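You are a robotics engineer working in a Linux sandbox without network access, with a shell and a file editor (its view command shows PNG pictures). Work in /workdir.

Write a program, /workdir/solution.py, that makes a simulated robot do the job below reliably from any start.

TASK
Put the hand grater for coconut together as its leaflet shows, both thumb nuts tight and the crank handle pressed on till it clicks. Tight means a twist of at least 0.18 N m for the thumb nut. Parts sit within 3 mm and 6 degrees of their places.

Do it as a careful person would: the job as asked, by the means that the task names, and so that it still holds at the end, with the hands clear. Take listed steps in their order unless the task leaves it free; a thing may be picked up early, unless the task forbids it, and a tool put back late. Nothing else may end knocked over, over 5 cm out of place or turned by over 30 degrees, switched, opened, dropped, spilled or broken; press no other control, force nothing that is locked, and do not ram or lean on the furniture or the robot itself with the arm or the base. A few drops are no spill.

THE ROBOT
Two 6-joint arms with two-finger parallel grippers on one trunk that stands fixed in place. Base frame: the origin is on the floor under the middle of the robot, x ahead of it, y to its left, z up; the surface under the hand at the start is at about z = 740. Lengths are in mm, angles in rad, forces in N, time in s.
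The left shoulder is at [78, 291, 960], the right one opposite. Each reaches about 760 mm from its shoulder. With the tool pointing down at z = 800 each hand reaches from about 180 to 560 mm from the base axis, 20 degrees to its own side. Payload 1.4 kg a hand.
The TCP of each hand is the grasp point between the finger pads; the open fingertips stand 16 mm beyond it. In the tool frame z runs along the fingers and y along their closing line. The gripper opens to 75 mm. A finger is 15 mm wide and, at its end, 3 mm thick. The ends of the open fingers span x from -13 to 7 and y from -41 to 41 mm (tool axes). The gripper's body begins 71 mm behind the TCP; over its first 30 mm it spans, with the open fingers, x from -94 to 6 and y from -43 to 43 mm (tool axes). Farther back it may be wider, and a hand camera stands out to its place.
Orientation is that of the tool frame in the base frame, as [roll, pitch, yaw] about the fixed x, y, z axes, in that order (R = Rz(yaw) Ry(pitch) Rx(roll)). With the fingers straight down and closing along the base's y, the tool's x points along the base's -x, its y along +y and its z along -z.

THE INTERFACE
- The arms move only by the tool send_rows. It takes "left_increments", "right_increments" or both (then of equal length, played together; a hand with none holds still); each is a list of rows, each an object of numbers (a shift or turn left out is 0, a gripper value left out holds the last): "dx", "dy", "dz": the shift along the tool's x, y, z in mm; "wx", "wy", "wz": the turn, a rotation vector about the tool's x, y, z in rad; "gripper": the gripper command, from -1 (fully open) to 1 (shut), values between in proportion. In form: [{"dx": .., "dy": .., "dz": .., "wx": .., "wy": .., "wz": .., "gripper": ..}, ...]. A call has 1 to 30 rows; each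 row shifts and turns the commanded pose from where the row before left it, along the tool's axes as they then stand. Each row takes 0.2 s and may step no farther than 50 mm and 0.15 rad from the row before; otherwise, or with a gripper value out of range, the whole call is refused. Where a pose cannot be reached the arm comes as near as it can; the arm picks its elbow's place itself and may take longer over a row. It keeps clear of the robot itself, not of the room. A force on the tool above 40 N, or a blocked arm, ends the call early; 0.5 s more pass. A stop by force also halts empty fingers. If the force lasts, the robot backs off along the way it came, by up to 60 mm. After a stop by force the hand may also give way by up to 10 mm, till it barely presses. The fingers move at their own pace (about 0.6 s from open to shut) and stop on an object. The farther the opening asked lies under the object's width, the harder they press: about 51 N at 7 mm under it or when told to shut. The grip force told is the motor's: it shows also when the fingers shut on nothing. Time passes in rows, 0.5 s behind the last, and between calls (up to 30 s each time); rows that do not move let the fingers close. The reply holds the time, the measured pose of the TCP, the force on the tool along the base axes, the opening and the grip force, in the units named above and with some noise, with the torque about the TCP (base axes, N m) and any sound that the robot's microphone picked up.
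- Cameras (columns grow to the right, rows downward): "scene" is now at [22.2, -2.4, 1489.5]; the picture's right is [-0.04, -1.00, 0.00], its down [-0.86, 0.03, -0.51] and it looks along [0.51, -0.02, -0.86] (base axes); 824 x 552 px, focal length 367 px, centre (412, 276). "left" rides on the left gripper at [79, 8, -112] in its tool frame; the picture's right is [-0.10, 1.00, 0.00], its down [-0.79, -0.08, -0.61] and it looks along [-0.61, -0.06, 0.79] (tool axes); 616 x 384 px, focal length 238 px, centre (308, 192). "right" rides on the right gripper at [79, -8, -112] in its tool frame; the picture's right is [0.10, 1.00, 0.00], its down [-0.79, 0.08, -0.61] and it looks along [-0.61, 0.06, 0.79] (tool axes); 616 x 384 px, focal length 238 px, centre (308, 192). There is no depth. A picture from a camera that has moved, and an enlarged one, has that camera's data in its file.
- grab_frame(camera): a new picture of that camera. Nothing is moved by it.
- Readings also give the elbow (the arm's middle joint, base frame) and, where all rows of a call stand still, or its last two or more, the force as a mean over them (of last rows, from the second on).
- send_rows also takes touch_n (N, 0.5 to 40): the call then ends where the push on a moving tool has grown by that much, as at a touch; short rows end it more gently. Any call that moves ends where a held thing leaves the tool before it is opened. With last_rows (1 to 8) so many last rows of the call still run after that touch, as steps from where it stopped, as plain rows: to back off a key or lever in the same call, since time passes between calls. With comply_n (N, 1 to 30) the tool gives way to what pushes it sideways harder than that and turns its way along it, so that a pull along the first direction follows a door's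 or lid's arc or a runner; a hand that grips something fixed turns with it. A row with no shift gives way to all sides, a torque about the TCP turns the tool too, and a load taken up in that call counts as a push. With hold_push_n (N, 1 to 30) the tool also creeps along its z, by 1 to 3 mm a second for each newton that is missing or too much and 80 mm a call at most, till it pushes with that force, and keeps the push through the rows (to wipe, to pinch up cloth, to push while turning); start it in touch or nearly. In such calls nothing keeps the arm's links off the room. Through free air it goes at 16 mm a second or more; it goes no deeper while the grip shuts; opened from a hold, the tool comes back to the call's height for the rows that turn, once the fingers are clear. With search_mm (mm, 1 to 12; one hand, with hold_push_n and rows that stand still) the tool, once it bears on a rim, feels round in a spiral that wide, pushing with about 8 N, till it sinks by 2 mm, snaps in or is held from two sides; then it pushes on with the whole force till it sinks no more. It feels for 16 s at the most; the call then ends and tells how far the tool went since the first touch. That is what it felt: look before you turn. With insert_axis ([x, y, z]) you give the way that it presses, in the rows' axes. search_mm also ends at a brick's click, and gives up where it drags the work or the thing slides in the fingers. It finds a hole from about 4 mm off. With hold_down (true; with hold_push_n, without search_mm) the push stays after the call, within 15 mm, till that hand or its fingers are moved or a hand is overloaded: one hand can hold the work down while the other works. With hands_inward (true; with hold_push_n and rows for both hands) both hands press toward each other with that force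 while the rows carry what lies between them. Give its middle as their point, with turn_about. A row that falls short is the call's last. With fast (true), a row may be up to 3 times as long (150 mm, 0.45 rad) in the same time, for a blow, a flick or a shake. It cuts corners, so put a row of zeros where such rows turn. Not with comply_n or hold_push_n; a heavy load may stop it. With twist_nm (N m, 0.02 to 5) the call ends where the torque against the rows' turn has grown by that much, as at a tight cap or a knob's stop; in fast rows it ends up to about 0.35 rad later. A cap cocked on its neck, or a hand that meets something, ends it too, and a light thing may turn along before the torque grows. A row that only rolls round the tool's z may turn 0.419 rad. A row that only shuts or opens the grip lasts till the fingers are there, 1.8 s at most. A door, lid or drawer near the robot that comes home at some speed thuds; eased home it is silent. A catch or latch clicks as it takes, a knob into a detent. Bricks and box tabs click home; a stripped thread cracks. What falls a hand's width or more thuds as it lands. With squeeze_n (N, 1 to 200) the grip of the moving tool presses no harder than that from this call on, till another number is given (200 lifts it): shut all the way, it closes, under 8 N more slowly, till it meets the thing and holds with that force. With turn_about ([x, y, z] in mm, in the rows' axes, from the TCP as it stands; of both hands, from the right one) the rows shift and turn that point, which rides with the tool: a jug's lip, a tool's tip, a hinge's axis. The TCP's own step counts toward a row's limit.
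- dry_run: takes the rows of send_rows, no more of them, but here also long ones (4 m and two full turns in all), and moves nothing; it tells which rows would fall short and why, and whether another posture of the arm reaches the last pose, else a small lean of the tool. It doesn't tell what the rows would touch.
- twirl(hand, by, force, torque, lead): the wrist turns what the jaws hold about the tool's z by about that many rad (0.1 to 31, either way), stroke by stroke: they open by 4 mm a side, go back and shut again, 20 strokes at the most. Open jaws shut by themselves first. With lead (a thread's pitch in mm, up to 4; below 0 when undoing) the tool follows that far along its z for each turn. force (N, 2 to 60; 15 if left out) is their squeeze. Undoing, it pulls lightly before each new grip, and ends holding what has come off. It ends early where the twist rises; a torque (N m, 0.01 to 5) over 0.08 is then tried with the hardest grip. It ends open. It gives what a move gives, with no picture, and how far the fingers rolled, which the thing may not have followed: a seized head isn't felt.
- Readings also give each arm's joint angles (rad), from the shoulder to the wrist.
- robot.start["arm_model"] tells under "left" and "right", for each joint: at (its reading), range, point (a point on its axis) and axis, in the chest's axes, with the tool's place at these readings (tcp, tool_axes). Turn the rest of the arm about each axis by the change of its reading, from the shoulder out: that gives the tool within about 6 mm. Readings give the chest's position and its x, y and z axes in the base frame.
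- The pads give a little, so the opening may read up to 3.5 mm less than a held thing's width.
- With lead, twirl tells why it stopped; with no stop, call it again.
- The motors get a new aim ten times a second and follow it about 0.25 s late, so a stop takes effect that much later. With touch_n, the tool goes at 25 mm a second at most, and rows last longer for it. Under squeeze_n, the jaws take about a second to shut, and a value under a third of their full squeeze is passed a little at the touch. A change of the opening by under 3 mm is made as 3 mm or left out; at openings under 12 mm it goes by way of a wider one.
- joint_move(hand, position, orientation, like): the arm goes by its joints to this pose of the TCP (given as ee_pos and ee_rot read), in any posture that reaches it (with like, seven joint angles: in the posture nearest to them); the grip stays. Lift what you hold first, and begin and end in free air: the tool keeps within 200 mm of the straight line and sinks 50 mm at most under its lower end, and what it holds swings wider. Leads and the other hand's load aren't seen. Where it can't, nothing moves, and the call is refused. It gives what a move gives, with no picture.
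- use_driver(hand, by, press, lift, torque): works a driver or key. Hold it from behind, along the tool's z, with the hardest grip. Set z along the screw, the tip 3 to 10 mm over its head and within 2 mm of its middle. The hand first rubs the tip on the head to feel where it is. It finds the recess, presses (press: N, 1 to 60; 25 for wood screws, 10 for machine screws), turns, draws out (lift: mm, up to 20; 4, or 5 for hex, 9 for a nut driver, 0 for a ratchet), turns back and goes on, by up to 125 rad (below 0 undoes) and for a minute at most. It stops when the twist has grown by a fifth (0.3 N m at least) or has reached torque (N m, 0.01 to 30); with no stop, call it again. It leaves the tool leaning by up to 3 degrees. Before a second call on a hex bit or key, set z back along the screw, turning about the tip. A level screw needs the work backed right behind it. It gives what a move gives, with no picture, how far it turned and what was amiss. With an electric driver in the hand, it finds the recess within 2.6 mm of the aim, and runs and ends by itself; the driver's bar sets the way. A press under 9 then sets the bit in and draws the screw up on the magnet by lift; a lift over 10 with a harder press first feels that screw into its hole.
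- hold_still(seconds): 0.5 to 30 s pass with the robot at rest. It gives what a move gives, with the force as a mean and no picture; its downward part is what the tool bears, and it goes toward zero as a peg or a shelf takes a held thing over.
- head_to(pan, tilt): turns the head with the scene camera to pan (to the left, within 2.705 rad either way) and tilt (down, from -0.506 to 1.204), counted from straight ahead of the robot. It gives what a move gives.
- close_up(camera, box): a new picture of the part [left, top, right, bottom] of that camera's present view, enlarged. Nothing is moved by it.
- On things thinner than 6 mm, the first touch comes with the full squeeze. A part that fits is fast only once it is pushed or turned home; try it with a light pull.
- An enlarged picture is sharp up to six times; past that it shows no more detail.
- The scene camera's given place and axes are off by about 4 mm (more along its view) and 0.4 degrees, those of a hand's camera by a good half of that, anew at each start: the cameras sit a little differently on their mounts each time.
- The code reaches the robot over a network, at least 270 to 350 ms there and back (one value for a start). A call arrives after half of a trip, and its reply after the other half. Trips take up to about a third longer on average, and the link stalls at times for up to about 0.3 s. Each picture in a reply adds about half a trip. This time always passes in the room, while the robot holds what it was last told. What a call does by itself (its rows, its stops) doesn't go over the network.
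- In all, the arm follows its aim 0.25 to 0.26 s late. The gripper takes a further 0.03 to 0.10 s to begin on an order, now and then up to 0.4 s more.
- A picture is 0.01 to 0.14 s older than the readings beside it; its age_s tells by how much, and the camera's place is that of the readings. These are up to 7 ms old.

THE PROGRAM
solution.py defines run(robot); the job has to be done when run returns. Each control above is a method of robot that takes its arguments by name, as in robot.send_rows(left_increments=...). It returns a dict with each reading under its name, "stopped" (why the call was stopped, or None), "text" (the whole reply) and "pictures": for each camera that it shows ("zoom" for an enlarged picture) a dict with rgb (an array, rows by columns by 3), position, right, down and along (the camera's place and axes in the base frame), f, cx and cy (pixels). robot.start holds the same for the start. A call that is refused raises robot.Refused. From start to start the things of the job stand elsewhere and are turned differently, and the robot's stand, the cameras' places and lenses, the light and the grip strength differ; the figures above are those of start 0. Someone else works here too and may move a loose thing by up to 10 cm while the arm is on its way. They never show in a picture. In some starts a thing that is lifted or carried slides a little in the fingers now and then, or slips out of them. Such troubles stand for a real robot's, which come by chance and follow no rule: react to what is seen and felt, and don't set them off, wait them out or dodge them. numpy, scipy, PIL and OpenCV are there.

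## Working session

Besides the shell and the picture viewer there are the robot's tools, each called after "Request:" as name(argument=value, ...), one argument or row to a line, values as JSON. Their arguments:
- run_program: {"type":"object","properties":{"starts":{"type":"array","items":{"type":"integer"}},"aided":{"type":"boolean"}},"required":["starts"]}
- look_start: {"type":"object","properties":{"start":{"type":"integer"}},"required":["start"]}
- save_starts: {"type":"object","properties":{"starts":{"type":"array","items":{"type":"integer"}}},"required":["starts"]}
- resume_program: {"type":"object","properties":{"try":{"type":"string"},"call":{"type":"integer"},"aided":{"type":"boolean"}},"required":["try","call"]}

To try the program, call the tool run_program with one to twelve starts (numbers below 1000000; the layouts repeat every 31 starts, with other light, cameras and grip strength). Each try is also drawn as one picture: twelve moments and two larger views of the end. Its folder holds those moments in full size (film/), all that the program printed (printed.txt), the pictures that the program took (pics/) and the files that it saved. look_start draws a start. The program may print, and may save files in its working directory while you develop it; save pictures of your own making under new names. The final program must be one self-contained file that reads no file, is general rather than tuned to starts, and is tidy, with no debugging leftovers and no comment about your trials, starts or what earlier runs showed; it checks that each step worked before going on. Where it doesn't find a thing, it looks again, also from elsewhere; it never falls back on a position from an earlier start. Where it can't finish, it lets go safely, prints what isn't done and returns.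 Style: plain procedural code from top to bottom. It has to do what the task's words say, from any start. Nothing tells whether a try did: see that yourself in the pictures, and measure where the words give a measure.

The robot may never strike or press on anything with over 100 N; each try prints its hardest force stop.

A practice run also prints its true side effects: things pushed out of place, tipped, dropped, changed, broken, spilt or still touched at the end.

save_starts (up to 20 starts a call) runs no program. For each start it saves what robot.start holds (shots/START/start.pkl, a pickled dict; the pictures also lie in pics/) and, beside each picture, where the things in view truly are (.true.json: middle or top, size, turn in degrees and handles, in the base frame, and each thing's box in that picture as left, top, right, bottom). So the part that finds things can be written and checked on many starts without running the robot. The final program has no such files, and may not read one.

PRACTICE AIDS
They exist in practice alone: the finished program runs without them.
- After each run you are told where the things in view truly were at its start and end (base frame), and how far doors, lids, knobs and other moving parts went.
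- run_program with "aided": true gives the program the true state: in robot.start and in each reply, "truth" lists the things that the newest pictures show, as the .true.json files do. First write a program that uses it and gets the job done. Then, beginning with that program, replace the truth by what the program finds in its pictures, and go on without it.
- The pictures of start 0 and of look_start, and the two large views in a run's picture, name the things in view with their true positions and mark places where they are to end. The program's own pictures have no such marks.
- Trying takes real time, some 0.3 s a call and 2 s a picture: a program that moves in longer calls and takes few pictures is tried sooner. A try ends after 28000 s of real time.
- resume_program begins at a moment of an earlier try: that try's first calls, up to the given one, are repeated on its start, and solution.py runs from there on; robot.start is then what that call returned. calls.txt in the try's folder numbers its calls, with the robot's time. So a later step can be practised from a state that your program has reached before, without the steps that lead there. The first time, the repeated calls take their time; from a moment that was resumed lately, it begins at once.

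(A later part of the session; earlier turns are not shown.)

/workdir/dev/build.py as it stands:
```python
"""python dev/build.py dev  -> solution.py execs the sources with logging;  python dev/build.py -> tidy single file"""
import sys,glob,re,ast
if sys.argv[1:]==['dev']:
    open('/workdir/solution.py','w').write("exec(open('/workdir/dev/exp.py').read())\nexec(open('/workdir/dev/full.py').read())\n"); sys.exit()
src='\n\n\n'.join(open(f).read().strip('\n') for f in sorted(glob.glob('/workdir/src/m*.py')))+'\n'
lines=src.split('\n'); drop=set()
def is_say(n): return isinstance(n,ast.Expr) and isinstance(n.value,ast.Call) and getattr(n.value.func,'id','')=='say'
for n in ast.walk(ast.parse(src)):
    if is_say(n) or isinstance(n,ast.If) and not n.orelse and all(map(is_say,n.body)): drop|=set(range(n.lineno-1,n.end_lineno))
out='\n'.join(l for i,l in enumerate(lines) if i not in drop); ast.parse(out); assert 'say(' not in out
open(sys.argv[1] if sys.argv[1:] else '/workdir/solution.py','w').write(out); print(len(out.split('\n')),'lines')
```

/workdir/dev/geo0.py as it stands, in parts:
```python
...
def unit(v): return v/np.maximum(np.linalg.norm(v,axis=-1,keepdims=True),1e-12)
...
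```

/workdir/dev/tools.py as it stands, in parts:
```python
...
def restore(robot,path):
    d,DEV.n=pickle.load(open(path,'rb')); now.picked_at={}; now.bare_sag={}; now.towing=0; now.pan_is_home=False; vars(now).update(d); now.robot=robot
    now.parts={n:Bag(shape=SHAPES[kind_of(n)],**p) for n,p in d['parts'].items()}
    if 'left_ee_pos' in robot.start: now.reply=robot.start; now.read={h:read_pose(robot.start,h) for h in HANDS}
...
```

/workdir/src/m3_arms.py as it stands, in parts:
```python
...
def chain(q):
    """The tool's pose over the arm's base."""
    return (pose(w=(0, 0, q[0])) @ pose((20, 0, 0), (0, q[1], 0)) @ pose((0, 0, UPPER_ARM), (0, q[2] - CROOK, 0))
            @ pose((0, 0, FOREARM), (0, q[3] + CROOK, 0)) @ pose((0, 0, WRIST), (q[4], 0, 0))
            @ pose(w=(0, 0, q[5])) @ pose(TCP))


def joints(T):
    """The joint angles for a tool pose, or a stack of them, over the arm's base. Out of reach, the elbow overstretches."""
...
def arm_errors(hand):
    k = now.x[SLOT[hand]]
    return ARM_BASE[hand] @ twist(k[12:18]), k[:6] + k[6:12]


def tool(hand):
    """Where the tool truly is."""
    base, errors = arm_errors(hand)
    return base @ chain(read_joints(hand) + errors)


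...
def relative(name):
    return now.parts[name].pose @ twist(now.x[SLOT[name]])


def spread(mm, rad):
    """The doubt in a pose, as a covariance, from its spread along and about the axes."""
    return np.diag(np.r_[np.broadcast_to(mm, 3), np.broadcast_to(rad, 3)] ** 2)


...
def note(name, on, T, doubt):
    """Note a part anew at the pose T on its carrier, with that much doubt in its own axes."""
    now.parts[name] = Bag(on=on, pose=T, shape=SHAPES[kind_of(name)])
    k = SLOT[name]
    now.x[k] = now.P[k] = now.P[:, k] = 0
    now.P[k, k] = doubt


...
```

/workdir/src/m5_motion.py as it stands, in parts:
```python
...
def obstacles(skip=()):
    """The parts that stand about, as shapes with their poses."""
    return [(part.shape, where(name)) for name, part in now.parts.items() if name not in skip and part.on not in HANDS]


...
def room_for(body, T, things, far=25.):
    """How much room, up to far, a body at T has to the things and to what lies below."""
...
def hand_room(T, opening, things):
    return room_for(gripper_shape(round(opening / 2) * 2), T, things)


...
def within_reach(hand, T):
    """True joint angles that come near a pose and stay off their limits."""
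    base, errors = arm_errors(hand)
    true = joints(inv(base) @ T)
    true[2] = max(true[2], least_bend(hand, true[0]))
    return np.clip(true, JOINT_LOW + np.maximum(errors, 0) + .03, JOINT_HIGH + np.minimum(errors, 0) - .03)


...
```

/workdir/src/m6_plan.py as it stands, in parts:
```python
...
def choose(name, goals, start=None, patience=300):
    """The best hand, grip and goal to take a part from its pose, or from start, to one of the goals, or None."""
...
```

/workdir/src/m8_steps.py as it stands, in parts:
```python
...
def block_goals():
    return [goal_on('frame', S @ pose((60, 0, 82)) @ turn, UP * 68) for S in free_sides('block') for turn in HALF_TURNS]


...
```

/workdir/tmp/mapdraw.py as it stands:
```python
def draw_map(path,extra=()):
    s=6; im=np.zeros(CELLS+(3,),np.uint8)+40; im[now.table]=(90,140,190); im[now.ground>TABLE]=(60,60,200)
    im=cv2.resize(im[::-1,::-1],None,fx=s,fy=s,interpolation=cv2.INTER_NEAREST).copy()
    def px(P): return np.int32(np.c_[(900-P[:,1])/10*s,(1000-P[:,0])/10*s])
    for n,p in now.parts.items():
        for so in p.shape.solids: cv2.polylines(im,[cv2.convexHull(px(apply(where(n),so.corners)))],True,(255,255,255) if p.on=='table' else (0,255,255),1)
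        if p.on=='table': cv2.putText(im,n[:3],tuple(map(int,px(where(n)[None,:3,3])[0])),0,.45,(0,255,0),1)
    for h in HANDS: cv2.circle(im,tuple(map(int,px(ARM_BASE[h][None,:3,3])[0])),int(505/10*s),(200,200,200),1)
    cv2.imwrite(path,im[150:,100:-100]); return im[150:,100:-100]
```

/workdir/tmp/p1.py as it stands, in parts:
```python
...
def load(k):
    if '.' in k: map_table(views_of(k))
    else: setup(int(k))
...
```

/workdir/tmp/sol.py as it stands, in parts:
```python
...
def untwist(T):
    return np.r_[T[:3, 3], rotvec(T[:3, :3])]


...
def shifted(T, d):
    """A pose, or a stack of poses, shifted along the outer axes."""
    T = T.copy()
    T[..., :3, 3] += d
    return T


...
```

```bash
cd /workdir; python dev/build.py dev
```

```text
(no output)
```

Request:
run_program(
  starts=[7,8,17,31,32,33,34,37,42,46],
  aided=true,
)

```text
start 7: the program ran to its end; ended at 1412 s after 645 calls; force stops 0; side effects: none; picture: runs/045_start7/film.png
truly, at the start (base frame, mm): grater frame middle [627.0, 98.0, 812.0], turned -39.0 degrees; catch pan middle [264.0, 152.0, 758.0], turned -40.0 degrees; bearing block middle [355.0, 106.0, 762.0], turned -23.0 degrees; bearing block middle [319.0, 30.0, 762.0], turned -33.0 degrees; pinned roller middle [480.0, 22.0, 763.0], turned -141.0 degrees; feed hopper middle [456.0, 229.0, 765.0], turned -45.0 degrees; wooden pusher middle [672.0, -107.0, 781.0], turned -146.0 degrees; crank handle middle [594.0, -167.0, 753.0], turned 42.0 degrees; thumb nut middle [408.0, -4.0, 754.0], turned 132.0 degrees; thumb nut middle [482.0, -121.0, 754.0], turned 41.0 degrees
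truly, at the end (base frame, mm): grater frame middle [465.0, 109.0, 812.0], turned -50.0 degrees; catch pan middle [466.0, 109.0, 776.0], turned -49.0 degrees; bearing block middle [505.0, 64.0, 844.0], turned -50.0 degrees; pinned roller middle [474.0, 100.0, 840.0], turned -140.0 degrees; feed hopper middle [465.0, 109.0, 893.0], turned -49.0 degrees; wooden pusher middle [465.0, 111.0, 915.0], turned -49.0 degrees; crank handle middle [541.0, 15.0, 813.0], turned -140.0 degrees; thumb nut middle [546.0, 99.0, 885.0], turned 128.0 degrees; thumb nut middle [385.0, 120.0, 885.0], turned 50.0 degrees; door lever middle [467.0, 766.0, 1021.0], turned to -0.0 degrees (shut 0.0, open 40.0)
truly, parts that move: door lever turns from 0 (shut) to 40 (open) degrees: -0 at the start, -0 to -0 on the way, -0 at the end; light switch rocker turns from -7 (shut) to 7 (open) degrees: 7 at the start, 7 to 7 on the way, 7 at the end; brown carton left bottom flap turns from 90 (shut) to 0 (open) degrees: 0 at the start, 0 to 0 on the way, 0 at the end
pan: the left camera does not find the block 1
The grater is put together.

start 8: the program ran to its end; ended at 1401 s after 635 calls; force stops 0; side effects: none; picture: runs/045_start8/film.png
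truly, at the start (base frame, mm): grater frame middle [573.0, 10.0, 812.0], turned -90.0 degrees; catch pan middle [409.0, 219.0, 758.0], turned 80.0 degrees; bearing block middle [341.0, 117.0, 762.0], turned 17.0 degrees; bearing block middle [370.0, 52.0, 762.0], turned 56.0 degrees; pinned roller middle [444.0, 20.0, 763.0], turned -180.0 degrees; feed hopper middle [593.0, 218.0, 765.0], turned 89.0 degrees; wooden pusher middle [505.0, -148.0, 781.0], turned -80.0 degrees; crank handle middle [385.0, -171.0, 753.0], turned 0.0 degrees; thumb nut middle [353.0, -98.0, 754.0], turned 0.0 degrees; thumb nut middle [472.0, -268.0, 754.0], turned 99.0 degrees; coconut milk brick middle [393.0, -370.0, 758.0], turned 2.0 degrees; pandan paste box middle [488.0, -365.0, 757.0], turned -87.0 degrees; flour box middle [413.0, -460.0, 760.0], turned 0.0 degrees; shipping label middle [603.0, -360.0, 815.0], turned -90.0 degrees
truly, at the end (base frame, mm): grater frame middle [438.0, 21.0, 812.0], turned -85.0 degrees; catch pan middle [437.0, 20.0, 776.0], turned 94.0 degrees; bearing block middle [433.0, 81.0, 844.0], turned 95.0 degrees; bearing block middle [443.0, -39.0, 844.0], turned 95.0 degrees; pinned roller middle [438.0, 8.0, 840.0], turned -175.0 degrees; feed hopper middle [438.0, 21.0, 893.0], turned 94.0 degrees; wooden pusher middle [437.0, 20.0, 915.0], turned -86.0 degrees; thumb nut middle [498.0, -34.0, 885.0], turned 117.0 degrees; thumb nut middle [378.0, 76.0, 885.0], turned 127.0 degrees; flour box middle [413.0, -460.0, 760.0], turned 0.0 degrees; coconut milk brick middle [393.0, -370.0, 758.0], turned 2.0 degrees; brown carton left bottom flap middle [393.0, -615.0, 749.0], turned to 0.0 degrees (shut 90.0, open 0.0); pandan paste box middle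 [488.0, -365.0, 757.0], turned -87.0 degrees; brown carton front bottom flap middle [389.0, -650.0, 742.0], turned to 0.0 degrees (shut 90.0, open 0.0); brown carton left wall middle [483.0, -615.0, 749.0], turned to 2.0 degrees (shut 90.0, open 0.0); brown carton middle [483.0, -650.0, 742.0], turned -90.0 degrees
truly, parts that move: brown carton left bottom flap turns from 90 (shut) to 0 (open) degrees: 0 at the start, 0 to 0 on the way, 0 at the end; brown carton front bottom flap turns from 90 (shut) to 0 (open) degrees: 0 at the start, 0 to 0 on the way, 0 at the end; brown carton left wall turns from 90 (shut) to 0 (open) degrees: 2 at the start, 2 to 2 on the way, 2 at the end
block 2: the left camera does not find the block 2
roller: the right arm stopped: out of reach
The grater is put together.

start 17: the program ran to its end; ended at 1275 s after 575 calls; force stops 0; side effects: none; picture: runs/045_start17/film.png
truly, at the start (base frame, mm): grater frame middle [458.0, -70.0, 812.0], turned -100.0 degrees; catch pan middle [238.0, 165.0, 758.0], turned -7.0 degrees; bearing block middle [334.0, 146.0, 762.0], turned 96.0 degrees; bearing block middle [208.0, -73.0, 762.0], turned 18.0 degrees; pinned roller middle [305.0, -27.0, 763.0], turned -179.0 degrees; feed hopper middle [455.0, 142.0, 765.0], turned -101.0 degrees; wooden pusher middle [450.0, -246.0, 781.0], turned -110.0 degrees; crank handle middle [231.0, -220.0, 753.0], turned 1.0 degrees; thumb nut middle [367.0, -250.0, 754.0], turned -110.0 degrees; thumb nut middle [294.0, -295.0, 754.0], turned 82.0 degrees; shipping label middle [453.0, -410.0, 815.0], turned -90.0 degrees; pandan paste box middle [338.0, -415.0, 757.0], turned -87.0 degrees; coconut milk brick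 middle [243.0, -420.0, 758.0], turned 2.0 degrees; label feeder middle [479.0, -410.0, 777.0], turned -90.0 degrees; flour box middle [263.0, -510.0, 760.0], turned 0.0 degrees; grater leaflet middle [679.0, -74.0, 873.0], turned -90.0 degrees
truly, at the end (base frame, mm): grater frame middle [458.0, -70.0, 812.0], turned -100.0 degrees; catch pan middle [457.0, -70.0, 776.0], turned -100.0 degrees; bearing block middle [468.0, -10.0, 844.0], turned -100.0 degrees; pinned roller middle [455.0, -83.0, 840.0], turned 170.0 degrees; feed hopper middle [457.0, -70.0, 893.0], turned -100.0 degrees; wooden pusher middle [458.0, -71.0, 915.0], turned 80.0 degrees; crank handle middle [438.0, -189.0, 813.0], turned -9.0 degrees; thumb nut middle [414.0, -1.0, 885.0], turned -73.0 degrees; thumb nut middle [501.0, -139.0, 885.0], turned -97.0 degrees; coconut milk brick middle [243.0, -420.0, 758.0], turned 2.0 degrees; flour box middle [263.0, -510.0, 760.0], turned 0.0 degrees; pandan paste box middle [338.0, -415.0, 757.0], turned -87.0 degrees; shipping label middle [453.0, -410.0, 815.0], turned -90.0 degrees; brown carton left bottom flap middle [243.0, -665.0, 749.0], turned to 0.0 degrees (shut 90.0, open 0.0); brown carton left wall middle [333.0, -665.0, 749.0], turned to 2.0 degrees (shut 90.0, open 0.0); brown carton front bottom flap middle [239.0, -700.0, 742.0], turned to 0.0 degrees (shut 90.0, open 0.0)
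truly, parts that move: brown carton left bottom flap turns from 90 (shut) to 0 (open) degrees: 0 at the start, 0 to 0 on the way, 0 at the end; brown carton left wall turns from 90 (shut) to 0 (open) degrees: 2 at the start, 2 to 2 on the way, 2 at the end; brown carton left top flap turns from 90 (shut) to 0 (open) degrees: 0 at the start, 0 to 0 on the way, 0 at the end; brown carton front bottom flap turns from 90 (shut) to 0 (open) degrees: 0 at the start, 0 to 0 on the way, 0 at the end
pusher: the right arm stopped: stopped in row 4 (right hand): the held thing left the tool; the commanded pose is now the measured one
The grater is put together.

start 31: the program ran to its end; ended at 1273 s after 574 calls; force stops 0; side effects: none; picture: runs/045_start31/film.png
truly, at the start (base frame, mm): grater frame middle [530.0, -22.0, 812.0], turned 92.0 degrees; catch pan middle [368.0, 225.0, 758.0], turned -90.0 degrees; bearing block middle [275.0, 215.0, 762.0], turned -5.0 degrees; bearing block middle [325.0, 140.0, 762.0], turned 84.0 degrees; pinned roller middle [394.0, 20.0, 763.0], turned 180.0 degrees; feed hopper middle [523.0, 172.0, 765.0], turned -88.0 degrees; wooden pusher middle [318.0, -29.0, 781.0], turned 83.0 degrees; crank handle middle [378.0, -194.0, 753.0], turned 6.0 degrees; thumb nut middle [497.0, -185.0, 754.0], turned -178.0 degrees; thumb nut middle [604.0, -232.0, 754.0], turned -161.0 degrees; flour box middle [363.0, -460.0, 760.0], turned 0.0 degrees; coconut milk brick middle [343.0, -370.0, 758.0], turned 2.0 degrees; brown carton left bottom flap middle [343.0, -615.0, 749.0], turned to 0.0 degrees (shut 90.0, open 0.0); pandan paste box middle [438.0, -365.0, 757.0], turned -87.0 degrees; brown carton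 front bottom flap middle [339.0, -650.0, 742.0], turned to 0.0 degrees (shut 90.0, open 0.0); brown carton left wall middle [433.0, -615.0, 749.0], turned to 2.0 degrees (shut 90.0, open 0.0)
truly, at the end (base frame, mm): grater frame middle [436.0, -15.0, 812.0], turned 98.0 degrees; catch pan middle [436.0, -16.0, 776.0], turned 98.0 degrees; bearing block middle [445.0, -75.0, 844.0], turned -82.0 degrees; bearing block middle [427.0, 45.0, 844.0], turned 98.0 degrees; pinned roller middle [437.0, -28.0, 840.0], turned -172.0 degrees; feed hopper middle [436.0, -15.0, 893.0], turned -81.0 degrees; wooden pusher middle [437.0, -16.0, 915.0], turned -81.0 degrees; crank handle middle [454.0, -135.0, 813.0], turned 9.0 degrees; thumb nut middle [373.0, 36.0, 885.0], turned -173.0 degrees; thumb nut middle [499.0, -67.0, 885.0], turned -139.0 degrees; flour box middle [363.0, -460.0, 760.0], turned 0.0 degrees; coconut milk brick middle [343.0, -370.0, 758.0], turned 2.0 degrees; brown carton left bottom flap middle [343.0, -615.0, 749.0], turned to 0.0 degrees (shut 90.0, open 0.0); brown carton front bottom flap middle [339.0, -650.0, 742.0], turned to 0.0 degrees (shut 90.0, open 0.0); pandan paste box middle [438.0, -365.0, 757.0], turned -87.0 degrees; brown carton left wall middle [433.0, -615.0, 749.0], turned to 2.0 degrees (shut 90.0, open 0.0)
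truly, parts that move: brown carton left bottom flap turns from 90 (shut) to 0 (open) degrees: 0 at the start, 0 to 0 on the way, 0 at the end; brown carton front bottom flap turns from 90 (shut) to 0 (open) degrees: 0 at the start, 0 to 0 on the way, 0 at the end; brown carton left wall turns from 90 (shut) to 0 (open) degrees: 2 at the start, 2 to 2 on the way, 2 at the end; brown carton left top flap turns from 90 (shut) to 0 (open) degrees: 0 at the start, 0 to 0 on the way, 0 at the end
block 1: the right arm stopped: out of reach
The grater is put together.

start 32: the program ran to its end; ended at 1183 s after 540 calls; force stops 0; side effects: none; picture: runs/045_start32/film.png
truly, at the start (base frame, mm): grater frame middle [503.0, 26.0, 812.0], turned -85.0 degrees; catch pan middle [311.0, 216.0, 758.0], turned -175.0 degrees; bearing block middle [276.0, 115.0, 762.0], turned -96.0 degrees; bearing block middle [257.0, -60.0, 762.0], turned 148.0 degrees; pinned roller middle [352.0, 36.0, 763.0], turned -177.0 degrees; feed hopper middle [521.0, 226.0, 765.0], turned 176.0 degrees; wooden pusher middle [522.0, -227.0, 781.0], turned 175.0 degrees; crank handle middle [274.0, -188.0, 753.0], turned 9.0 degrees; thumb nut middle [494.0, -138.0, 754.0], turned 133.0 degrees; thumb nut middle [389.0, -241.0, 754.0], turned -125.0 degrees; coconut milk brick middle [293.0, -370.0, 758.0], turned 2.0 degrees; pandan paste box middle [388.0, -365.0, 757.0], turned -87.0 degrees; shipping label middle [503.0, -360.0, 815.0], turned -90.0 degrees; label feeder middle [529.0, -360.0, 777.0], turned -90.0 degrees; flour box middle [313.0, -460.0, 760.0], turned 0.0 degrees
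truly, at the end (base frame, mm): grater frame middle [410.0, -6.0, 812.0], turned -88.0 degrees; catch pan middle [409.0, -5.0, 776.0], turned 91.0 degrees; bearing block middle [412.0, -65.0, 844.0], turned 92.0 degrees; bearing block middle [408.0, 55.0, 844.0], turned -88.0 degrees; pinned roller middle [410.0, -18.0, 840.0], turned -178.0 degrees; feed hopper middle [410.0, -5.0, 893.0], turned 92.0 degrees; wooden pusher middle [410.0, -5.0, 915.0], turned -88.0 degrees; crank handle middle [414.0, -126.0, 813.0], turned 2.0 degrees; thumb nut middle [353.0, 53.0, 885.0], turned 133.0 degrees; thumb nut middle [466.0, -64.0, 885.0], turned 24.0 degrees; flour box middle [313.0, -460.0, 760.0], turned 0.0 degrees; coconut milk brick middle [293.0, -370.0, 758.0], turned 2.0 degrees; brown carton left bottom flap middle [293.0, -615.0, 749.0], turned to 0.0 degrees (shut 90.0, open 0.0); brown carton front bottom flap middle [289.0, -650.0, 742.0], turned to 0.0 degrees (shut 90.0, open 0.0); pandan paste box middle [388.0, -365.0, 757.0], turned -87.0 degrees; brown carton left wall middle [383.0, -615.0, 749.0], turned to 2.0 degrees (shut 90.0, open 0.0)
truly, parts that move: brown carton left bottom flap turns from 90 (shut) to 0 (open) degrees: 0 at the start, 0 to 0 on the way, 0 at the end; brown carton front bottom flap turns from 90 (shut) to 0 (open) degrees: 0 at the start, 0 to 0 on the way, 0 at the end; brown carton left wall turns from 90 (shut) to 0 (open) degrees: 2 at the start, 2 to 2 on the way, 2 at the end
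frame: the left camera does not find the pan
The grater is put together.

start 33: the program ran to its end; ended at 506 s after 275 calls; force stops 0; side effects: none; picture: runs/045_start33/film.png
truly, at the start (base frame, mm): grater frame middle [545.0, 35.0, 812.0], turned 175.0 degrees; catch pan middle [365.0, 284.0, 758.0], turned -172.0 degrees; bearing block middle [422.0, 175.0, 762.0], turned 88.0 degrees; bearing block middle [312.0, 57.0, 762.0], turned 11.0 degrees; pinned roller middle [388.0, 56.0, 763.0], turned 180.0 degrees; feed hopper middle [563.0, 221.0, 765.0], turned -98.0 degrees; wooden pusher middle [465.0, -124.0, 781.0], turned 35.0 degrees; crank handle middle [340.0, -107.0, 753.0], turned 11.0 degrees; thumb nut middle [314.0, -34.0, 754.0], turned -9.0 degrees; thumb nut middle [442.0, -204.0, 754.0], turned -147.0 degrees; coconut milk brick middle [343.0, -320.0, 758.0], turned 2.0 degrees; pandan paste box middle [438.0, -315.0, 757.0], turned -87.0 degrees; shipping label middle [553.0, -310.0, 815.0], turned -90.0 degrees; flour box middle [363.0, -410.0, 760.0], turned 0.0 degrees
truly, at the end (base frame, mm): grater frame middle [423.0, 28.0, 812.0], turned 169.0 degrees; catch pan middle [423.0, 28.0, 776.0], turned 170.0 degrees; bearing block middle [364.0, 39.0, 844.0], turned -11.0 degrees; bearing block middle [330.0, -201.0, 762.0], turned 18.0 degrees; pinned roller middle [393.0, 249.0, 763.0], turned -51.0 degrees; feed hopper middle [563.0, 221.0, 765.0], turned -98.0 degrees; wooden pusher middle [465.0, -124.0, 781.0], turned 35.0 degrees; crank handle middle [340.0, -107.0, 753.0], turned 11.0 degrees; thumb nut middle [366.0, 320.0, 754.0], turned -87.0 degrees; thumb nut middle [442.0,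 -204.0, 754.0], turned -147.0 degrees; flour box middle [363.0, -410.0, 760.0], turned 0.0 degrees; brown carton left bottom flap middle [343.0, -565.0, 749.0], turned to 0.0 degrees (shut 90.0, open 0.0); coconut milk brick middle [343.0, -320.0, 758.0], turned 2.0 degrees; brown carton front bottom flap middle [339.0, -600.0, 742.0], turned to 0.0 degrees (shut 90.0, open 0.0); brown carton left wall middle [433.0, -565.0, 749.0], turned to 2.0 degrees (shut 90.0, open 0.0); brown carton middle [433.0, -600.0, 742.0], turned -90.0 degrees
truly, parts that move: brown carton left bottom flap turns from 90 (shut) to 0 (open) degrees: 0 at the start, 0 to 0 on the way, 0 at the end; brown carton front bottom flap turns from 90 (shut) to 0 (open) degrees: 0 at the start, 0 to 0 on the way, 0 at the end; brown carton left wall turns from 90 (shut) to 0 (open) degrees: 2 at the start, 2 to 2 on the way, 2 at the end
block 2: no free way for the left hand
block 2: no free way for the left hand
block 2: no free way for the left hand
block 2: no free way for the left hand
block 2: no free way for the left hand
block 2: no free way for the left hand
the block 2 could not be fitted
Not done: block 2, frame, roller, hopper, nut 1, nut 2, crank, pusher

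start 34: the program ran to its end; ended at 1382 s after 665 calls; force stops 0; side effects: none; picture: runs/045_start34/film.png
truly, at the start (base frame, mm): grater frame middle [599.0, -131.0, 812.0], turned 79.0 degrees; catch pan middle [415.0, 130.0, 758.0], turned 93.0 degrees; bearing block middle [345.0, -2.0, 762.0], turned -52.0 degrees; bearing block middle [471.0, -221.0, 762.0], turned 177.0 degrees; pinned roller middle [423.0, -70.0, 763.0], turned 176.0 degrees; feed hopper middle [582.0, 74.0, 765.0], turned -95.0 degrees; wooden pusher middle [402.0, -371.0, 781.0], turned 171.0 degrees; crank handle middle [391.0, -274.0, 753.0], turned 0.0 degrees; thumb nut middle [364.0, -202.0, 754.0], turned -143.0 degrees; thumb nut middle [587.0, -362.0, 754.0], turned 88.0 degrees; coconut milk brick middle [393.0, -470.0, 758.0], turned 2.0 degrees; pandan paste box middle [488.0, -465.0, 757.0], turned -87.0 degrees; flour box middle [413.0, -560.0, 760.0], turned 0.0 degrees; shipping label middle [603.0, -460.0, 815.0], turned -90.0 degrees
truly, at the end (base frame, mm): grater frame middle [499.0, -187.0, 812.0], turned 80.0 degrees; catch pan middle [501.0, -187.0, 776.0], turned 80.0 degrees; bearing block middle [489.0, -245.0, 844.0], turned -99.0 degrees; bearing block middle [509.0, -127.0, 844.0], turned -100.0 degrees; pinned roller middle [497.0, -199.0, 840.0], turned 171.0 degrees; feed hopper middle [498.0, -186.0, 893.0], turned -99.0 degrees; wooden pusher middle [498.0, -186.0, 915.0], turned -99.0 degrees; crank handle middle [480.0, -306.0, 813.0], turned -9.0 degrees; thumb nut middle [455.0, -118.0, 885.0], turned -142.0 degrees; thumb nut middle [543.0, -255.0, 885.0], turned 77.0 degrees; coconut milk brick middle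 [393.0, -470.0, 758.0], turned 2.0 degrees; flour box middle [413.0, -560.0, 760.0], turned 0.0 degrees; pandan paste box middle [488.0, -465.0, 757.0], turned -87.0 degrees; brown carton left bottom flap middle [393.0, -715.0, 749.0], turned to 0.0 degrees (shut 90.0, open 0.0); brown carton front bottom flap middle [389.0, -750.0, 742.0], turned to 0.0 degrees (shut 90.0, open 0.0); shipping label middle [603.0, -460.0, 815.0], turned -90.0 degrees
truly, parts that move: brown carton left bottom flap turns from 90 (shut) to 0 (open) degrees: 0 at the start, 0 to 0 on the way, 0 at the end; brown carton front bottom flap turns from 90 (shut) to 0 (open) degrees: 0 at the start, 0 to 0 on the way, 0 at the end; brown carton left wall turns from 90 (shut) to 0 (open) degrees: 2 at the start, 2 to 2 on the way, 2 at the end
frame: the pan is not in the middle
The grater is put together.

start 37: the program ran to its end; ended at 1382 s after 644 calls; force stops 0; side effects: none; picture: runs/045_start37/film.png
truly, at the start (base frame, mm): grater frame middle [547.0, 63.0, 812.0], turned -87.0 degrees; catch pan middle [362.0, 291.0, 758.0], turned 175.0 degrees; bearing block middle [330.0, 179.0, 762.0], turned -108.0 degrees; bearing block middle [323.0, 30.0, 762.0], turned -72.0 degrees; pinned roller middle [405.0, 39.0, 763.0], turned 176.0 degrees; feed hopper middle [543.0, 265.0, 765.0], turned -90.0 degrees; wooden pusher middle [491.0, -121.0, 781.0], turned -119.0 degrees; crank handle middle [314.0, -127.0, 753.0], turned -1.0 degrees; thumb nut middle [406.0, -122.0, 754.0], turned -63.0 degrees; thumb nut middle [480.0, -222.0, 754.0], turned 14.0 degrees; coconut milk brick middle [343.0, -320.0, 758.0], turned 2.0 degrees; pandan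 paste box middle [438.0, -315.0, 757.0], turned -87.0 degrees; shipping label middle [553.0, -310.0, 815.0], turned -90.0 degrees; flour box middle [363.0, -410.0, 760.0], turned 0.0 degrees; label feeder middle [579.0, -310.0, 777.0], turned -90.0 degrees
truly, at the end (base frame, mm): grater frame middle [403.0, 51.0, 812.0], turned -96.0 degrees; catch pan middle [401.0, 52.0, 776.0], turned 84.0 degrees; bearing block middle [398.0, -9.0, 844.0], turned -96.0 degrees; bearing block middle [410.0, 111.0, 844.0], turned -96.0 degrees; pinned roller middle [402.0, 38.0, 840.0], turned 174.0 degrees; feed hopper middle [402.0, 52.0, 893.0], turned -96.0 degrees; wooden pusher middle [401.0, 51.0, 915.0], turned -96.0 degrees; thumb nut middle [355.0, 116.0, 885.0], turned 141.0 degrees; thumb nut middle [452.0, -15.0, 885.0], turned 38.0 degrees; flour box middle [363.0, -410.0, 760.0], turned 0.0 degrees; brown carton left bottom flap middle [343.0, -565.0, 749.0], turned to 0.0 degrees (shut 90.0, open 0.0); coconut milk brick middle [343.0, -320.0, 758.0], turned 2.0 degrees; brown carton front bottom flap middle [339.0, -600.0, 742.0], turned to 0.0 degrees (shut 90.0, open 0.0); brown carton left wall middle [433.0, -565.0, 749.0], turned to 2.0 degrees (shut 90.0, open 0.0); pandan paste box middle [438.0, -315.0, 757.0], turned -87.0 degrees; brown carton back bottom flap middle [339.0, -770.0, 752.0], turned to 0.0 degrees (shut 90.0, open 0.0)
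truly, parts that move: brown carton left bottom flap turns from 90 (shut) to 0 (open) degrees: 0 at the start, 0 to 0 on the way, 0 at the end; brown carton front bottom flap turns from 90 (shut) to 0 (open) degrees: 0 at the start, 0 to 0 on the way, 0 at the end; brown carton left wall turns from 90 (shut) to 0 (open) degrees: 2 at the start, 2 to 2 on the way, 2 at the end; brown carton left top flap turns from 90 (shut) to 0 (open) degrees: 0 at the start, 0 to 0 on the way, 0 at the end; brown carton back bottom flap turns from 90 (shut) to 0 (open) degrees: 0 at the start, 0 to 0 on the way, 0 at the end
hopper: the left camera does not find the hopper
The grater is put together.

start 42: the program ran to its end; ended at 1252 s after 571 calls; force stops 0; side effects: none; picture: runs/045_start42/film.png
truly, at the start (base frame, mm): grater frame middle [555.0, 57.0, 812.0], turned -92.0 degrees; catch pan middle [356.0, 252.0, 758.0], turned -104.0 degrees; bearing block middle [320.0, -10.0, 762.0], turned 32.0 degrees; bearing block middle [305.0, 87.0, 762.0], turned -131.0 degrees; pinned roller middle [402.0, 62.0, 763.0], turned -175.0 degrees; feed hopper middle [560.0, 258.0, 765.0], turned -94.0 degrees; wooden pusher middle [608.0, -140.0, 781.0], turned -115.0 degrees; crank handle middle [326.0, -102.0, 753.0], turned -8.0 degrees; thumb nut middle [524.0, -144.0, 754.0], turned -103.0 degrees; thumb nut middle [344.0, -188.0, 754.0], turned -74.0 degrees; coconut milk brick middle [343.0, -320.0, 758.0], turned 2.0 degrees; pandan paste box middle [438.0, -315.0, 757.0], turned -87.0 degrees; shipping label middle [553.0, -310.0, 815.0], turned -90.0 degrees; flour box middle [363.0, -410.0, 760.0], turned 0.0 degrees; label feeder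 middle [579.0, -310.0, 777.0], turned -90.0 degrees
truly, at the end (base frame, mm): grater frame middle [395.0, 50.0, 812.0], turned -100.0 degrees; catch pan middle [394.0, 51.0, 776.0], turned 78.0 degrees; bearing block middle [384.0, -9.0, 844.0], turned -100.0 degrees; bearing block middle [405.0, 109.0, 844.0], turned -100.0 degrees; pinned roller middle [393.0, 37.0, 840.0], turned 170.0 degrees; feed hopper middle [396.0, 50.0, 893.0], turned -100.0 degrees; wooden pusher middle [396.0, 50.0, 915.0], turned -100.0 degrees; thumb nut middle [438.0, -19.0, 885.0], turned 33.0 degrees; thumb nut middle [351.0, 118.0, 885.0], turned -72.0 degrees; flour box middle [363.0, -410.0, 760.0], turned 0.0 degrees; brown carton left bottom flap middle [343.0, -565.0, 749.0], turned to 0.0 degrees (shut 90.0, open 0.0); brown carton front bottom flap middle [339.0, -600.0, 742.0], turned to 0.0 degrees (shut 90.0, open 0.0); coconut milk brick middle [343.0, -320.0, 758.0], turned 2.0 degrees; brown carton left wall middle [433.0, -565.0, 749.0], turned to 2.0 degrees (shut 90.0, open 0.0); pandan paste box middle [438.0, -315.0, 757.0], turned -87.0 degrees; brown carton back bottom flap middle [339.0, -770.0, 752.0], turned to 0.0 degrees (shut 90.0, open 0.0)
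truly, parts that move: brown carton left bottom flap turns from 90 (shut) to 0 (open) degrees: 0 at the start, 0 to 0 on the way, 0 at the end; brown carton front bottom flap turns from 90 (shut) to 0 (open) degrees: 0 at the start, 0 to 0 on the way, 0 at the end; brown carton left wall turns from 90 (shut) to 0 (open) degrees: 2 at the start, 2 to 2 on the way, 2 at the end; brown carton back bottom flap turns from 90 (shut) to 0 (open) degrees: 0 at the start, 0 to 0 on the way, 0 at the end
block 1: the left camera does not find the block 1
block 1: the left arm stopped: stopped in row 1 (left hand): the held thing left the tool; the commanded pose is now the measured one
nut 2: the left arm stopped: out of reach
The grater is put together.

start 46: the program ran to its end; ended at 1412 s after 633 calls; force stops 0; side effects: none; picture: runs/045_start46/film.png
truly, at the start (base frame, mm): grater frame middle [556.0, 45.0, 812.0], turned -88.0 degrees; catch pan middle [386.0, 254.0, 758.0], turned -176.0 degrees; bearing block middle [297.0, 183.0, 762.0], turned -90.0 degrees; bearing block middle [300.0, 69.0, 762.0], turned 101.0 degrees; pinned roller middle [405.0, 77.0, 763.0], turned 176.0 degrees; feed hopper middle [548.0, 255.0, 765.0], turned -101.0 degrees; wooden pusher middle [343.0, -236.0, 781.0], turned 33.0 degrees; crank handle middle [326.0, -120.0, 753.0], turned 20.0 degrees; thumb nut middle [474.0, -102.0, 754.0], turned -176.0 degrees; thumb nut middle [289.0, 119.0, 754.0], turned -1.0 degrees; coconut milk brick middle [343.0, -320.0, 758.0], turned 2.0 degrees; pandan paste box middle [438.0, -315.0, 757.0], turned -87.0 degrees; shipping label middle [553.0, -310.0, 815.0], turned -90.0 degrees; flour box middle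 [363.0, -410.0, 760.0], turned 0.0 degrees; label feeder middle [579.0, -310.0, 777.0], turned -90.0 degrees
truly, at the end (base frame, mm): grater frame middle [397.0, 29.0, 812.0], turned -95.0 degrees; catch pan middle [395.0, 29.0, 776.0], turned 83.0 degrees; bearing block middle [391.0, -31.0, 844.0], turned 85.0 degrees; bearing block middle [402.0, 89.0, 844.0], turned 85.0 degrees; pinned roller middle [395.0, 16.0, 840.0], turned 175.0 degrees; feed hopper middle [396.0, 30.0, 893.0], turned 85.0 degrees; wooden pusher middle [395.0, 30.0, 915.0], turned -95.0 degrees; thumb nut middle [446.0, -36.0, 885.0], turned 97.0 degrees; thumb nut middle [348.0, 94.0, 885.0], turned -173.0 degrees; flour box middle [363.0, -410.0, 760.0], turned 0.0 degrees; brown carton left bottom flap middle [343.0, -565.0, 749.0], turned to 0.0 degrees (shut 90.0, open 0.0); brown carton front bottom flap middle [339.0, -600.0, 742.0], turned to 0.0 degrees (shut 90.0, open 0.0); coconut milk brick middle [343.0, -320.0, 758.0], turned 2.0 degrees; brown carton left wall middle [433.0, -565.0, 749.0], turned to 2.0 degrees (shut 90.0, open 0.0); brown carton middle [433.0, -600.0, 742.0], turned -90.0 degrees; pandan paste box middle [438.0, -315.0, 757.0], turned -87.0 degrees
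truly, parts that move: brown carton left bottom flap turns from 90 (shut) to 0 (open) degrees: 0 at the start, 0 to 0 on the way, 0 at the end; brown carton front bottom flap turns from 90 (shut) to 0 (open) degrees: 0 at the start, 0 to 0 on the way, 0 at the end; brown carton left wall turns from 90 (shut) to 0 (open) degrees: 2 at the start, 2 to 2 on the way, 2 at the end
The grater is put together.
```

```bash
cd /workdir; ls runs/045_start8 runs/045_start8/film; cat dev/d.sh; for s in 7 8 17 31 32 34 37 42 46; do echo == $s; grep TRUTH runs/045_start$s/dbg.txt | tail -1 | cut -c1-600; done
```

```text
runs/045_start8:
calls.txt
ck125.pkl
ck153.pkl
ck198.pkl
ck258.pkl
ck293.pkl
ck355.pkl
ck463.pkl
ck539.pkl
ck55.pkl
ck606.pkl
ck634.pkl
dbg.txt
film
film.png
log.pkl
ov
pics
printed.txt
solution.py

runs/045_start8/film:
00_0s.png
01_42s.png
02_96s.png
03_146s.png
04_210s.png
05_335s.png
06_469s.png
07_721s.png
08_849s.png
09_996s.png
10_1234s.png
11_1401s.png
#!/bin/bash
# usage: d.sh RUN [from-call] [max lines] [keep-pattern] : compact debug log (default: only say() lines and failed looks)
r=${1%%.*}; s=${1#*.}; [ "$s" = "$1" ] && s="*"; f=$(ls -d runs/$(printf %03d $r)_start$s | head -1)/dbg.txt
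sed -E "s/ (left|right) joints allow.*//; s/send_rows \{'(left|right)_increments': ([0-9]+)/rows \1 \2/; s/ +/ /g; s/\[ /[/g; s/ \]/]/g" $f | awk -F'[][|]' -v n=${2:-0} '($2=="" || $2+0>=n || $0 !~ /^\[/)' | grep -E "${4:-.}" | { if [ -z "$4" ]; then grep -vE "\] (rows .*g [0-9.-]+ ?$|hold_still \{[^}]*\} ?$|look .*ok=True)"; else cat; fi; } | cut -c1-220 | head -${3:-50}
== 7
[644|1406] TRUTH frame [465.0, 109.0, 812.0] -50.0 | pan [ 0.64  0.77 36.  ] y1 t0 | block [-61.07   0.34 104.  ] y180 t0 | block [ 60.18   1.72 104.  ] y0 t0 | roller [ 12.68   1.11 100.  ] y-90 t90 | hopper [  0.   0. 153.] y1 t0 | pusher [ -1.53   1.29 175.  ] y1 t0 | crank [120.86  -2.2   73.  ] y-90 t90 | nut [ 59.73  55.62 145.  ] y178 t0 | nut [-59.85 -54.21 145.  ] y100 t0
== 8
[634|1396] TRUTH frame [438.0, 21.0, 812.0] -85.0 | pan [ 0.91 -1.08 36.  ] y179 t0 | block [-60.21   0.25 104.  ] y180 t0 | block [ 60.21  -0.25 104.  ] y180 t0 | roller [ 12.95  -1.13 100.  ] y-90 t90 | hopper [  0.   0. 153.] y179 t0 | pusher [  0.91  -1.08 175.  ] y-1 t0 | crank [120.41  -0.5   73.  ] y90 t90 | nut [ 60.02  54.98 145.  ] y202 t0 | nut [-60.02 -54.98 145.  ] y212 t0
== 17
[574|1269] TRUTH frame [458.0, -70.0, 812.0] -100.0 | pan [ 0.17 -0.98 36.  ] y0 t0 | block [ 59.84   0.4  104.  ] y180 t0 | block [-60.82  -0.57 104.  ] y0 t0 | roller [ 13.32  -0.7  100.  ] y270 t90 | hopper [  0.17  -0.98 153.  ] y0 t0 | pusher [  0.98   0.17 175.  ] y180 t0 | crank [120.67   0.97  73.  ] y91 t90 | nut [-60.31 -55.31 145.  ] y27 t0 | nut [ 60.48  54.33 145.  ] y3 t0
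== 31
[573|1267] TRUTH frame [436.0, -15.0, 812.0] 98.0 | pan [-0.99  0.14 36.  ] y0 t0 | block [-60.67  -0.56 104.  ] y-180 t0 | block [ 60.67   0.56 104.  ] y0 t0 | roller [-13.01   0.82 100.  ] y-270 t90 | hopper [  0.   0. 153.] y-179 t0 | pusher [ -1.13  -0.85 175.  ] y-179 t0 | crank [-121.34   -1.12   73.  ] y-89 t90 | nut [ 59.27  55.29 145.  ] y-271 t0 | nut [-60.26 -55.15 145.  ] y-237 t0
== 32
[539|1178] TRUTH frame [410.0, -6.0, 812.0] -88.0 | pan [-1.03 -0.96 36.  ] y179 t0 | block [ 59.03  -0.06 104.  ] y180 t0 | block [-61.03   0.13 104.  ] y0 t0 | roller [ 11.99  -0.42 100.  ] y-90 t90 | hopper [ -1.     0.03 153.  ] y180 t0 | pusher [ -1.     0.03 175.  ] y0 t0 | crank [120.07  -0.19  73.  ] y90 t90 | nut [-60.95 -54.91 145.  ] y221 t0 | nut [ 59.92  53.94 145.  ] y112 t0
== 34
[664|1377] TRUTH frame [499.0, -187.0, 812.0] 80.0 | pan [ 0.35 -1.97 36.  ] y0 t0 | block [-58.86  -0.22 104.  ] y-179 t0 | block [ 60.82   0.57 104.  ] y-180 t0 | roller [-12.16  -0.11 100.  ] y91 t90 | hopper [  0.81   1.16 153.  ] y-179 t0 | pusher [  0.81   1.16 175.  ] y-179 t0 | crank [-120.49   -1.95   73.  ] y-89 t90 | nut [ 60.31  55.31 145.  ] y-222 t0 | nut [-59.33 -55.14 145.  ] y-3 t0
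== 37
[643|1376] TRUTH frame [403.0, 51.0, 812.0] -96.0 | pan [-0.79 -2.09 36.  ] y180 t0 | block [ 60.19   1.3  104.  ] y0 t0 | block [-60.4    0.69 104.  ] y0 t0 | roller [ 13.03   0.36 100.  ] y270 t90 | hopper [ -0.89  -1.1  153.  ] y0 t0 | pusher [  0.21  -1.99 175.  ] y0 t0 | crank [120.6    0.61  73.  ] y266 t90 | nut [-59.63 -54.53 145.  ] y237 t0 | nut [ 60.52  55.63 145.  ] y134 t0
== 42
[570|1247] TRUTH frame [395.0, 50.0, 812.0] -100.0 | pan [-0.81 -1.16 36.  ] y178 t0 | block [ 60.01  -0.59 104.  ] y0 t0 | block [-59.84  -0.4  104.  ] y0 t0 | roller [ 13.15   0.29 100.  ] y270 t90 | hopper [ -0.17   0.98 153.  ] y0 t0 | pusher [ -0.17   0.98 175.  ] y0 t0 | crank [120.9  -6.1  74. ] y270 t90 | nut [ 60.48  54.33 145.  ] y133 t0 | nut [-59.33 -55.14 145.  ] y28 t0
== 46
[632|1406] TRUTH frame [397.0, 29.0, 812.0] -95.0 | pan [ 0.17 -1.99 36.  ] y178 t0 | block [ 60.29  -0.75 104.  ] y180 t0 | block [-60.21  -0.25 104.  ] y180 t0 | roller [ 13.12  -0.86 100.  ] y270 t90 | hopper [ -0.91  -1.08 153.  ] y180 t0 | pusher [ -0.82  -2.08 175.  ] y0 t0 | crank [120.41   0.5   73.  ] y90 t90 | nut [ 60.48  54.48 145.  ] y192 t0 | nut [-60.48 -54.48 145.  ] y-78 t0
```

```bash
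cd /workdir; grep -n -E "TROUBLE|PLAN|MOVE|TOW|DONE|CHECKPOINT" runs/045_start33/dbg.txt | cut -c1-220; dev/d.sh 45.33 262 30
```

```text
62:[53|72] CHECKPOINT 53 parts
64:[53|72] DONE parts
65:[53|72] PLAN pan left 1.55 [-1.88 63.7  28.32  0.    2.79  0.  ] [  0.   -53.    22.5    0.     0.     3.14]
137:[106|176] CHECKPOINT 106 pan
139:[106|176] DONE pan
140:[106|176] TOW right [-135.    0.    0.] ['roller', 'block 2', 'nut 1'] [ 60.    51.53 110.71   1.82   1.82  -0.66] 1.9 590.1021877285815 466.3243618075671
141:[106|176] MOVE roller left 1.32 [0.   0.   0.   0.   3.14 0.  ] [380.  240.    0.7]
165:[128|221] TOW right [-135.    0.    0.] ['block 2', 'nut 1'] [ 60.    51.53 110.71   1.82   1.82  -0.66] 1.9 589.7417391900169 465.84256683058396
166:[128|221] MOVE block 2 right 0.98 [ -0.   -16.    33.     2.22  -2.22  -0.  ] [ 340.   -200.     -0.35]
190:[150|262] TOW right [-135.    0.    0.] ['nut 1'] [ 60.    51.53 110.71   1.82   1.82  -0.66] 1.9 589.4126357583727 465.4977595566022
191:[150|262] MOVE nut 1 left 1.99 [-1.41 -1.41 21.    1.2  -2.9  -0.  ] [360.  320.   -1.4]
215:[172|307] TOW right [-135.    0.    0.] [] [ 60.    51.53 110.71   1.82   1.82  -0.66] 1.9 589.8557733146661 465.99083639248084
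277:[214|390] CHECKPOINT 214 frame
279:[214|390] DONE frame
280:[214|390] PLAN block 1 left 0.31 [ 0.   15.97 32.65  2.13  2.13 -0.19] [60.    0.   82.    0.    0.    3.14]
318:[243|449] CHECKPOINT 243 block 1
320:[243|449] DONE block 1
321:[243|449] PLAN block 2 left 2.1 [ -0.   -12.47  31.71   1.82   1.82  -0.66] [-60.     0.    82.     0.     0.     3.14]
332:[252|466] TROUBLE block 2 no free way for the left hand 
336:[255|470] PLAN block 2 left 1.21 [ -0.26 -14.78  32.51   1.82   1.81  -0.67] [-60.     0.    82.     0.     0.     3.14]
337:[255|470] TROUBLE block 2 no free way for the left hand 
340:[257|473] PLAN block 2 left 1.23 [ -0.41 -14.76  32.52   1.82   1.81  -0.67] [-60.     0.    82.     0.     0.     3.14]
341:[257|473] TROUBLE block 2 no free way for the left hand 
344:[259|475] PLAN block 2 left 1.23 [ -0.46 -14.73  32.54   1.82   1.81  -0.67] [-60.     0.    82.     0.     0.     3.14]
345:[259|475] TROUBLE block 2 no free way for the left hand 
348:[261|478] PLAN block 2 left 1.23 [ -0.49 -14.75  32.53   1.83   1.8   -0.67] [-60.     0.    82.     0.     0.     3.14]
349:[261|478] TROUBLE block 2 no free way for the left hand 
352:[263|480] PLAN block 2 left 1.23 [ -0.49 -14.77  32.51   1.83   1.81  -0.67] [-60.     0.    82.     0.     0.     3.14]
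353:[263|480] TROUBLE block 2 no free way for the left hand 
[263|480] PLAN block 2 left 1.23 [-0.49 -14.77 32.51 1.83 1.81 -0.67] [-60. 0. 82. 0. 0. 3.14]
[263|480] TROUBLE block 2 no free way for the left hand 
[263|480] GIVE UP Traceback (most recent call last):
 File "/workdir/src/m9_run.py", line 127, in run
 persist(step, name)
 ~~~~~~~^^^^^^^^^^^^
 File "<string>", line 3, in persist
 File "/workdir/src/m9_run.py", line 83, in persist
 raise Trouble(f'the {name} could not be fitted')
<run_path>.Trouble: the block 2 could not be fitted
```

```bash
cd /workdir; sed -n 321,336p runs/045_start33/dbg.txt | cut -c1-250; cat > tmp/r1.py <<'E'
import sys; sys.path.insert(0,'/workdir/dev'); import lib; lib.load(globals())
def say(*a): pass
restore(Bag(start={}),'runs/045_start33/ck243.pkl')
p=choose('block 2',block_goals()); print(p.hand,p.cost)
d=pickle.load(open('runs/045_start33/ov/0252.pkl','rb')); now.read['left']=d['read']
note('block 2','left',inv(p.grip.T),spread(1,.01))
goal=aim('left',p.goal,p.goal.above); hand='left'
base=arm_errors(hand)[0]; things=obstacles()
def room(T): return hand_room(T,23,things), room_for(SHAPES['block'],T@relative('block 2'),things)
print(untwist(tool(hand)),room(tool(hand)),joints(inv(base)@tool(hand))/DEG); print(untwist(goal),room(goal),joints(inv(base)@goal)/DEG)
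first,last=joints(inv(base)@tool(hand)),joints(inv(base)@goal); top=max(goal[2,3],tool(hand)[2,3])
for h in (0,30,60,100,150,200):
  for inward in (0,70,150):
    stops=[first,last]
    for T in (tool(hand),goal):
        tw=unit((base[:3,3]-T[:3,3])*(1,1,0)); stops.insert(-1,within_reach(hand,shifted(T,UP*(top+h-T[2,3])+tw*inward)))
    print(h,inward,[ (round(min(min(room(base@chain(q))) for q in np.linspace(a,b,int(np.abs(b-a).max()/.04)+2)),1)) for a,b in zip(stops,stops[1:])], [np.round((base@chain(q))[:3,3]) for q in stops[1:3]])
E
python tmp/r1.py
```

```text
[243|449] PLAN block 2 left 2.1 [ -0.   -12.47  31.71   1.82   1.82  -0.66] [-60.     0.    82.     0.     0.     3.14]
[244|454] send_rows {'left_increments': 14} pos [ 347.5 -175.2  829.3] F [ 1.5 -2.9 -0.2] M [ 0.02 -0.01  0.01] w 41.9 g 0.1  left joints allow a turn about the tool's z of: [1.047, -3.142]
[245|454] look left ('block 2',) ok=True f=721 1.7s corr 2.3mm 0.32deg blo2 435/79/89/0.7
[246|457] send_rows {'left_increments': 9} pos [ 341.4 -179.6  816.6] F [-0.9  0.9 -0.1] M [ 0.01 -0.03 -0.02] w 41.9 g 0.1  left joints allow a turn about the tool's z of: [1.047, -3.142]
[247|457] look left ('block 2',) ok=True f=721 2.2s corr 1.3mm 0.18deg blo2 371/78/85/0.8
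[247|457] reach 52 [-0.87 -1.81  0.27] [-0.14 -0.05 -0.08]
[248|461] send_rows {'left_increments': 13} pos [ 326.6 -212.3  778.7] F [ 0.6 -0.5 -0.3] M [ 0.03  0.03 -0.04] w 41.9 g 0.1  left joints allow a turn about the tool's z of: [1.047, -2.967]
[249|463] send_rows {'left_increments': 1, 'squeeze_n': 200} pos [ 326.6 -212.   778.5] F [-0.3  1.1  0.6] M [ 0.   -0.02  0.01] w 22.5 g 55.8  left joints allow a turn about the tool's z of: [1.047, -2.967]
[250|465] hold_still {'seconds': 0.5} 
[251|466] send_rows {'left_increments': 3} pos [ 325.  -207.9  805.8] F [ 2.3 -3.3 -1.7] M [ 0.   -0.01 -0.03] w 22.5 g 56.2  left joints allow a turn about the tool's z of: [1.047, -2.967]
[252|466] look left ('block 2',) ok=True f=622 1.6s corr 0.2mm 0.02deg blo2 311/76/90/1.0
[252|466] TROUBLE block 2 no free way for the left hand 
[253|469] hold_still {'seconds': 0.8} 
[254|470] send_rows {'left_increments': 1} pos [ 323.9 -208.2  805.3] F [-0.8  0.4 -2.3] M [-0.04  0.    0.02] w 22.5 g 56.5  left joints allow a turn about the tool's z of: [1.047, -2.967]
[255|470] look left ('block 2',) ok=True f=619 1.6s corr 0.0mm 0.00deg blo2 308/76/91/0.4
[255|470] PLAN block 2 left 1.21 [ -0.26 -14.78  32.51   1.82   1.81  -0.67] [-60.     0.    82.     0.     0.     3.14]
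left 2.10065605479822
[ 330.04 -210.34  800.42    2.17    1.51   -0.8 ] (np.float64(6.856190142673995), 25.0) [-55.31  63.34  53.67  38.51  33.01  47.83]
[483.92   7.29 921.57   1.98   1.67  -0.73] (25.0, np.float64(22.0)) [-25.79  51.25  48.33  68.09  38.86  69.36]
0 0 [np.float64(-6.7), np.float64(-13.5), np.float64(22.0)] [array([ 293., -155.,  826.]), array([484.,   7., 922.])]
0 70 [np.float64(0.9), np.float64(15.0), np.float64(20.0)] [array([ 296., -149.,  922.]), array([426.,  46., 922.])]
0 150 [np.float64(-4.5), np.float64(20.6), np.float64(18.6)] [array([258., -79., 922.]), array([359.,  90., 922.])]
30 0 [np.float64(-12.4), np.float64(-12.4), np.float64(22.0)] [array([ 279., -135.,  829.]), array([484.,   7., 952.])]
30 70 [np.float64(3.3), 25.0, np.float64(22.0)] [array([ 296., -149.,  952.]), array([426.,  46., 952.])]
30 150 [np.float64(-1.3), 25.0, np.float64(22.0)] [array([258., -79., 952.]), array([359.,  90., 952.])]
60 0 [np.float64(-4.9), np.float64(1.4), np.float64(2.7)] [array([ 276., -130.,  854.]), array([461.,  19., 892.])]
60 70 [np.float64(4.4), 25.0, np.float64(22.0)] [array([ 296., -149.,  982.]), array([426.,  46., 982.])]
60 150 [np.float64(0.3), 25.0, np.float64(22.0)] [array([258., -79., 982.]), array([359.,  90., 982.])]
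100 0 [np.float64(-1.6), np.float64(9.1), np.float64(19.2)] [array([ 271., -123.,  885.]), array([464.,  18., 923.])]
100 70 [np.float64(5.2), 25.0, np.float64(22.0)] [array([ 296., -149., 1022.]), array([ 426.,   46., 1022.])]
100 150 [np.float64(2.2), 25.0, np.float64(22.0)] [array([ 258.,  -79., 1022.]), array([ 359.,   90., 1022.])]
150 0 [np.float64(-0.6), 25.0, np.float64(22.0)] [array([ 268., -119.,  919.]), array([465.,  17., 958.])]
150 70 [np.float64(2.1), 25.0, np.float64(22.0)] [array([ 276., -118.,  952.]), array([ 469.,   27., 1026.])]
150 150 [np.float64(4.0), 25.0, np.float64(22.0)] [array([ 258.,  -79., 1072.]), array([ 365.,   88., 1073.])]
200 0 [np.float64(2.5), 25.0, np.float64(22.0)] [array([ 269., -120.,  948.]), array([464.,  18., 989.])]
200 70 [np.float64(2.3), 25.0, np.float64(22.0)] [array([ 276., -118.,  983.]), array([ 468.,   28., 1029.])]
200 150 [np.float64(4.1), 25.0, np.float64(22.0)] [array([ 274.,  -98., 1093.]), array([ 423.,   65., 1141.])]
```

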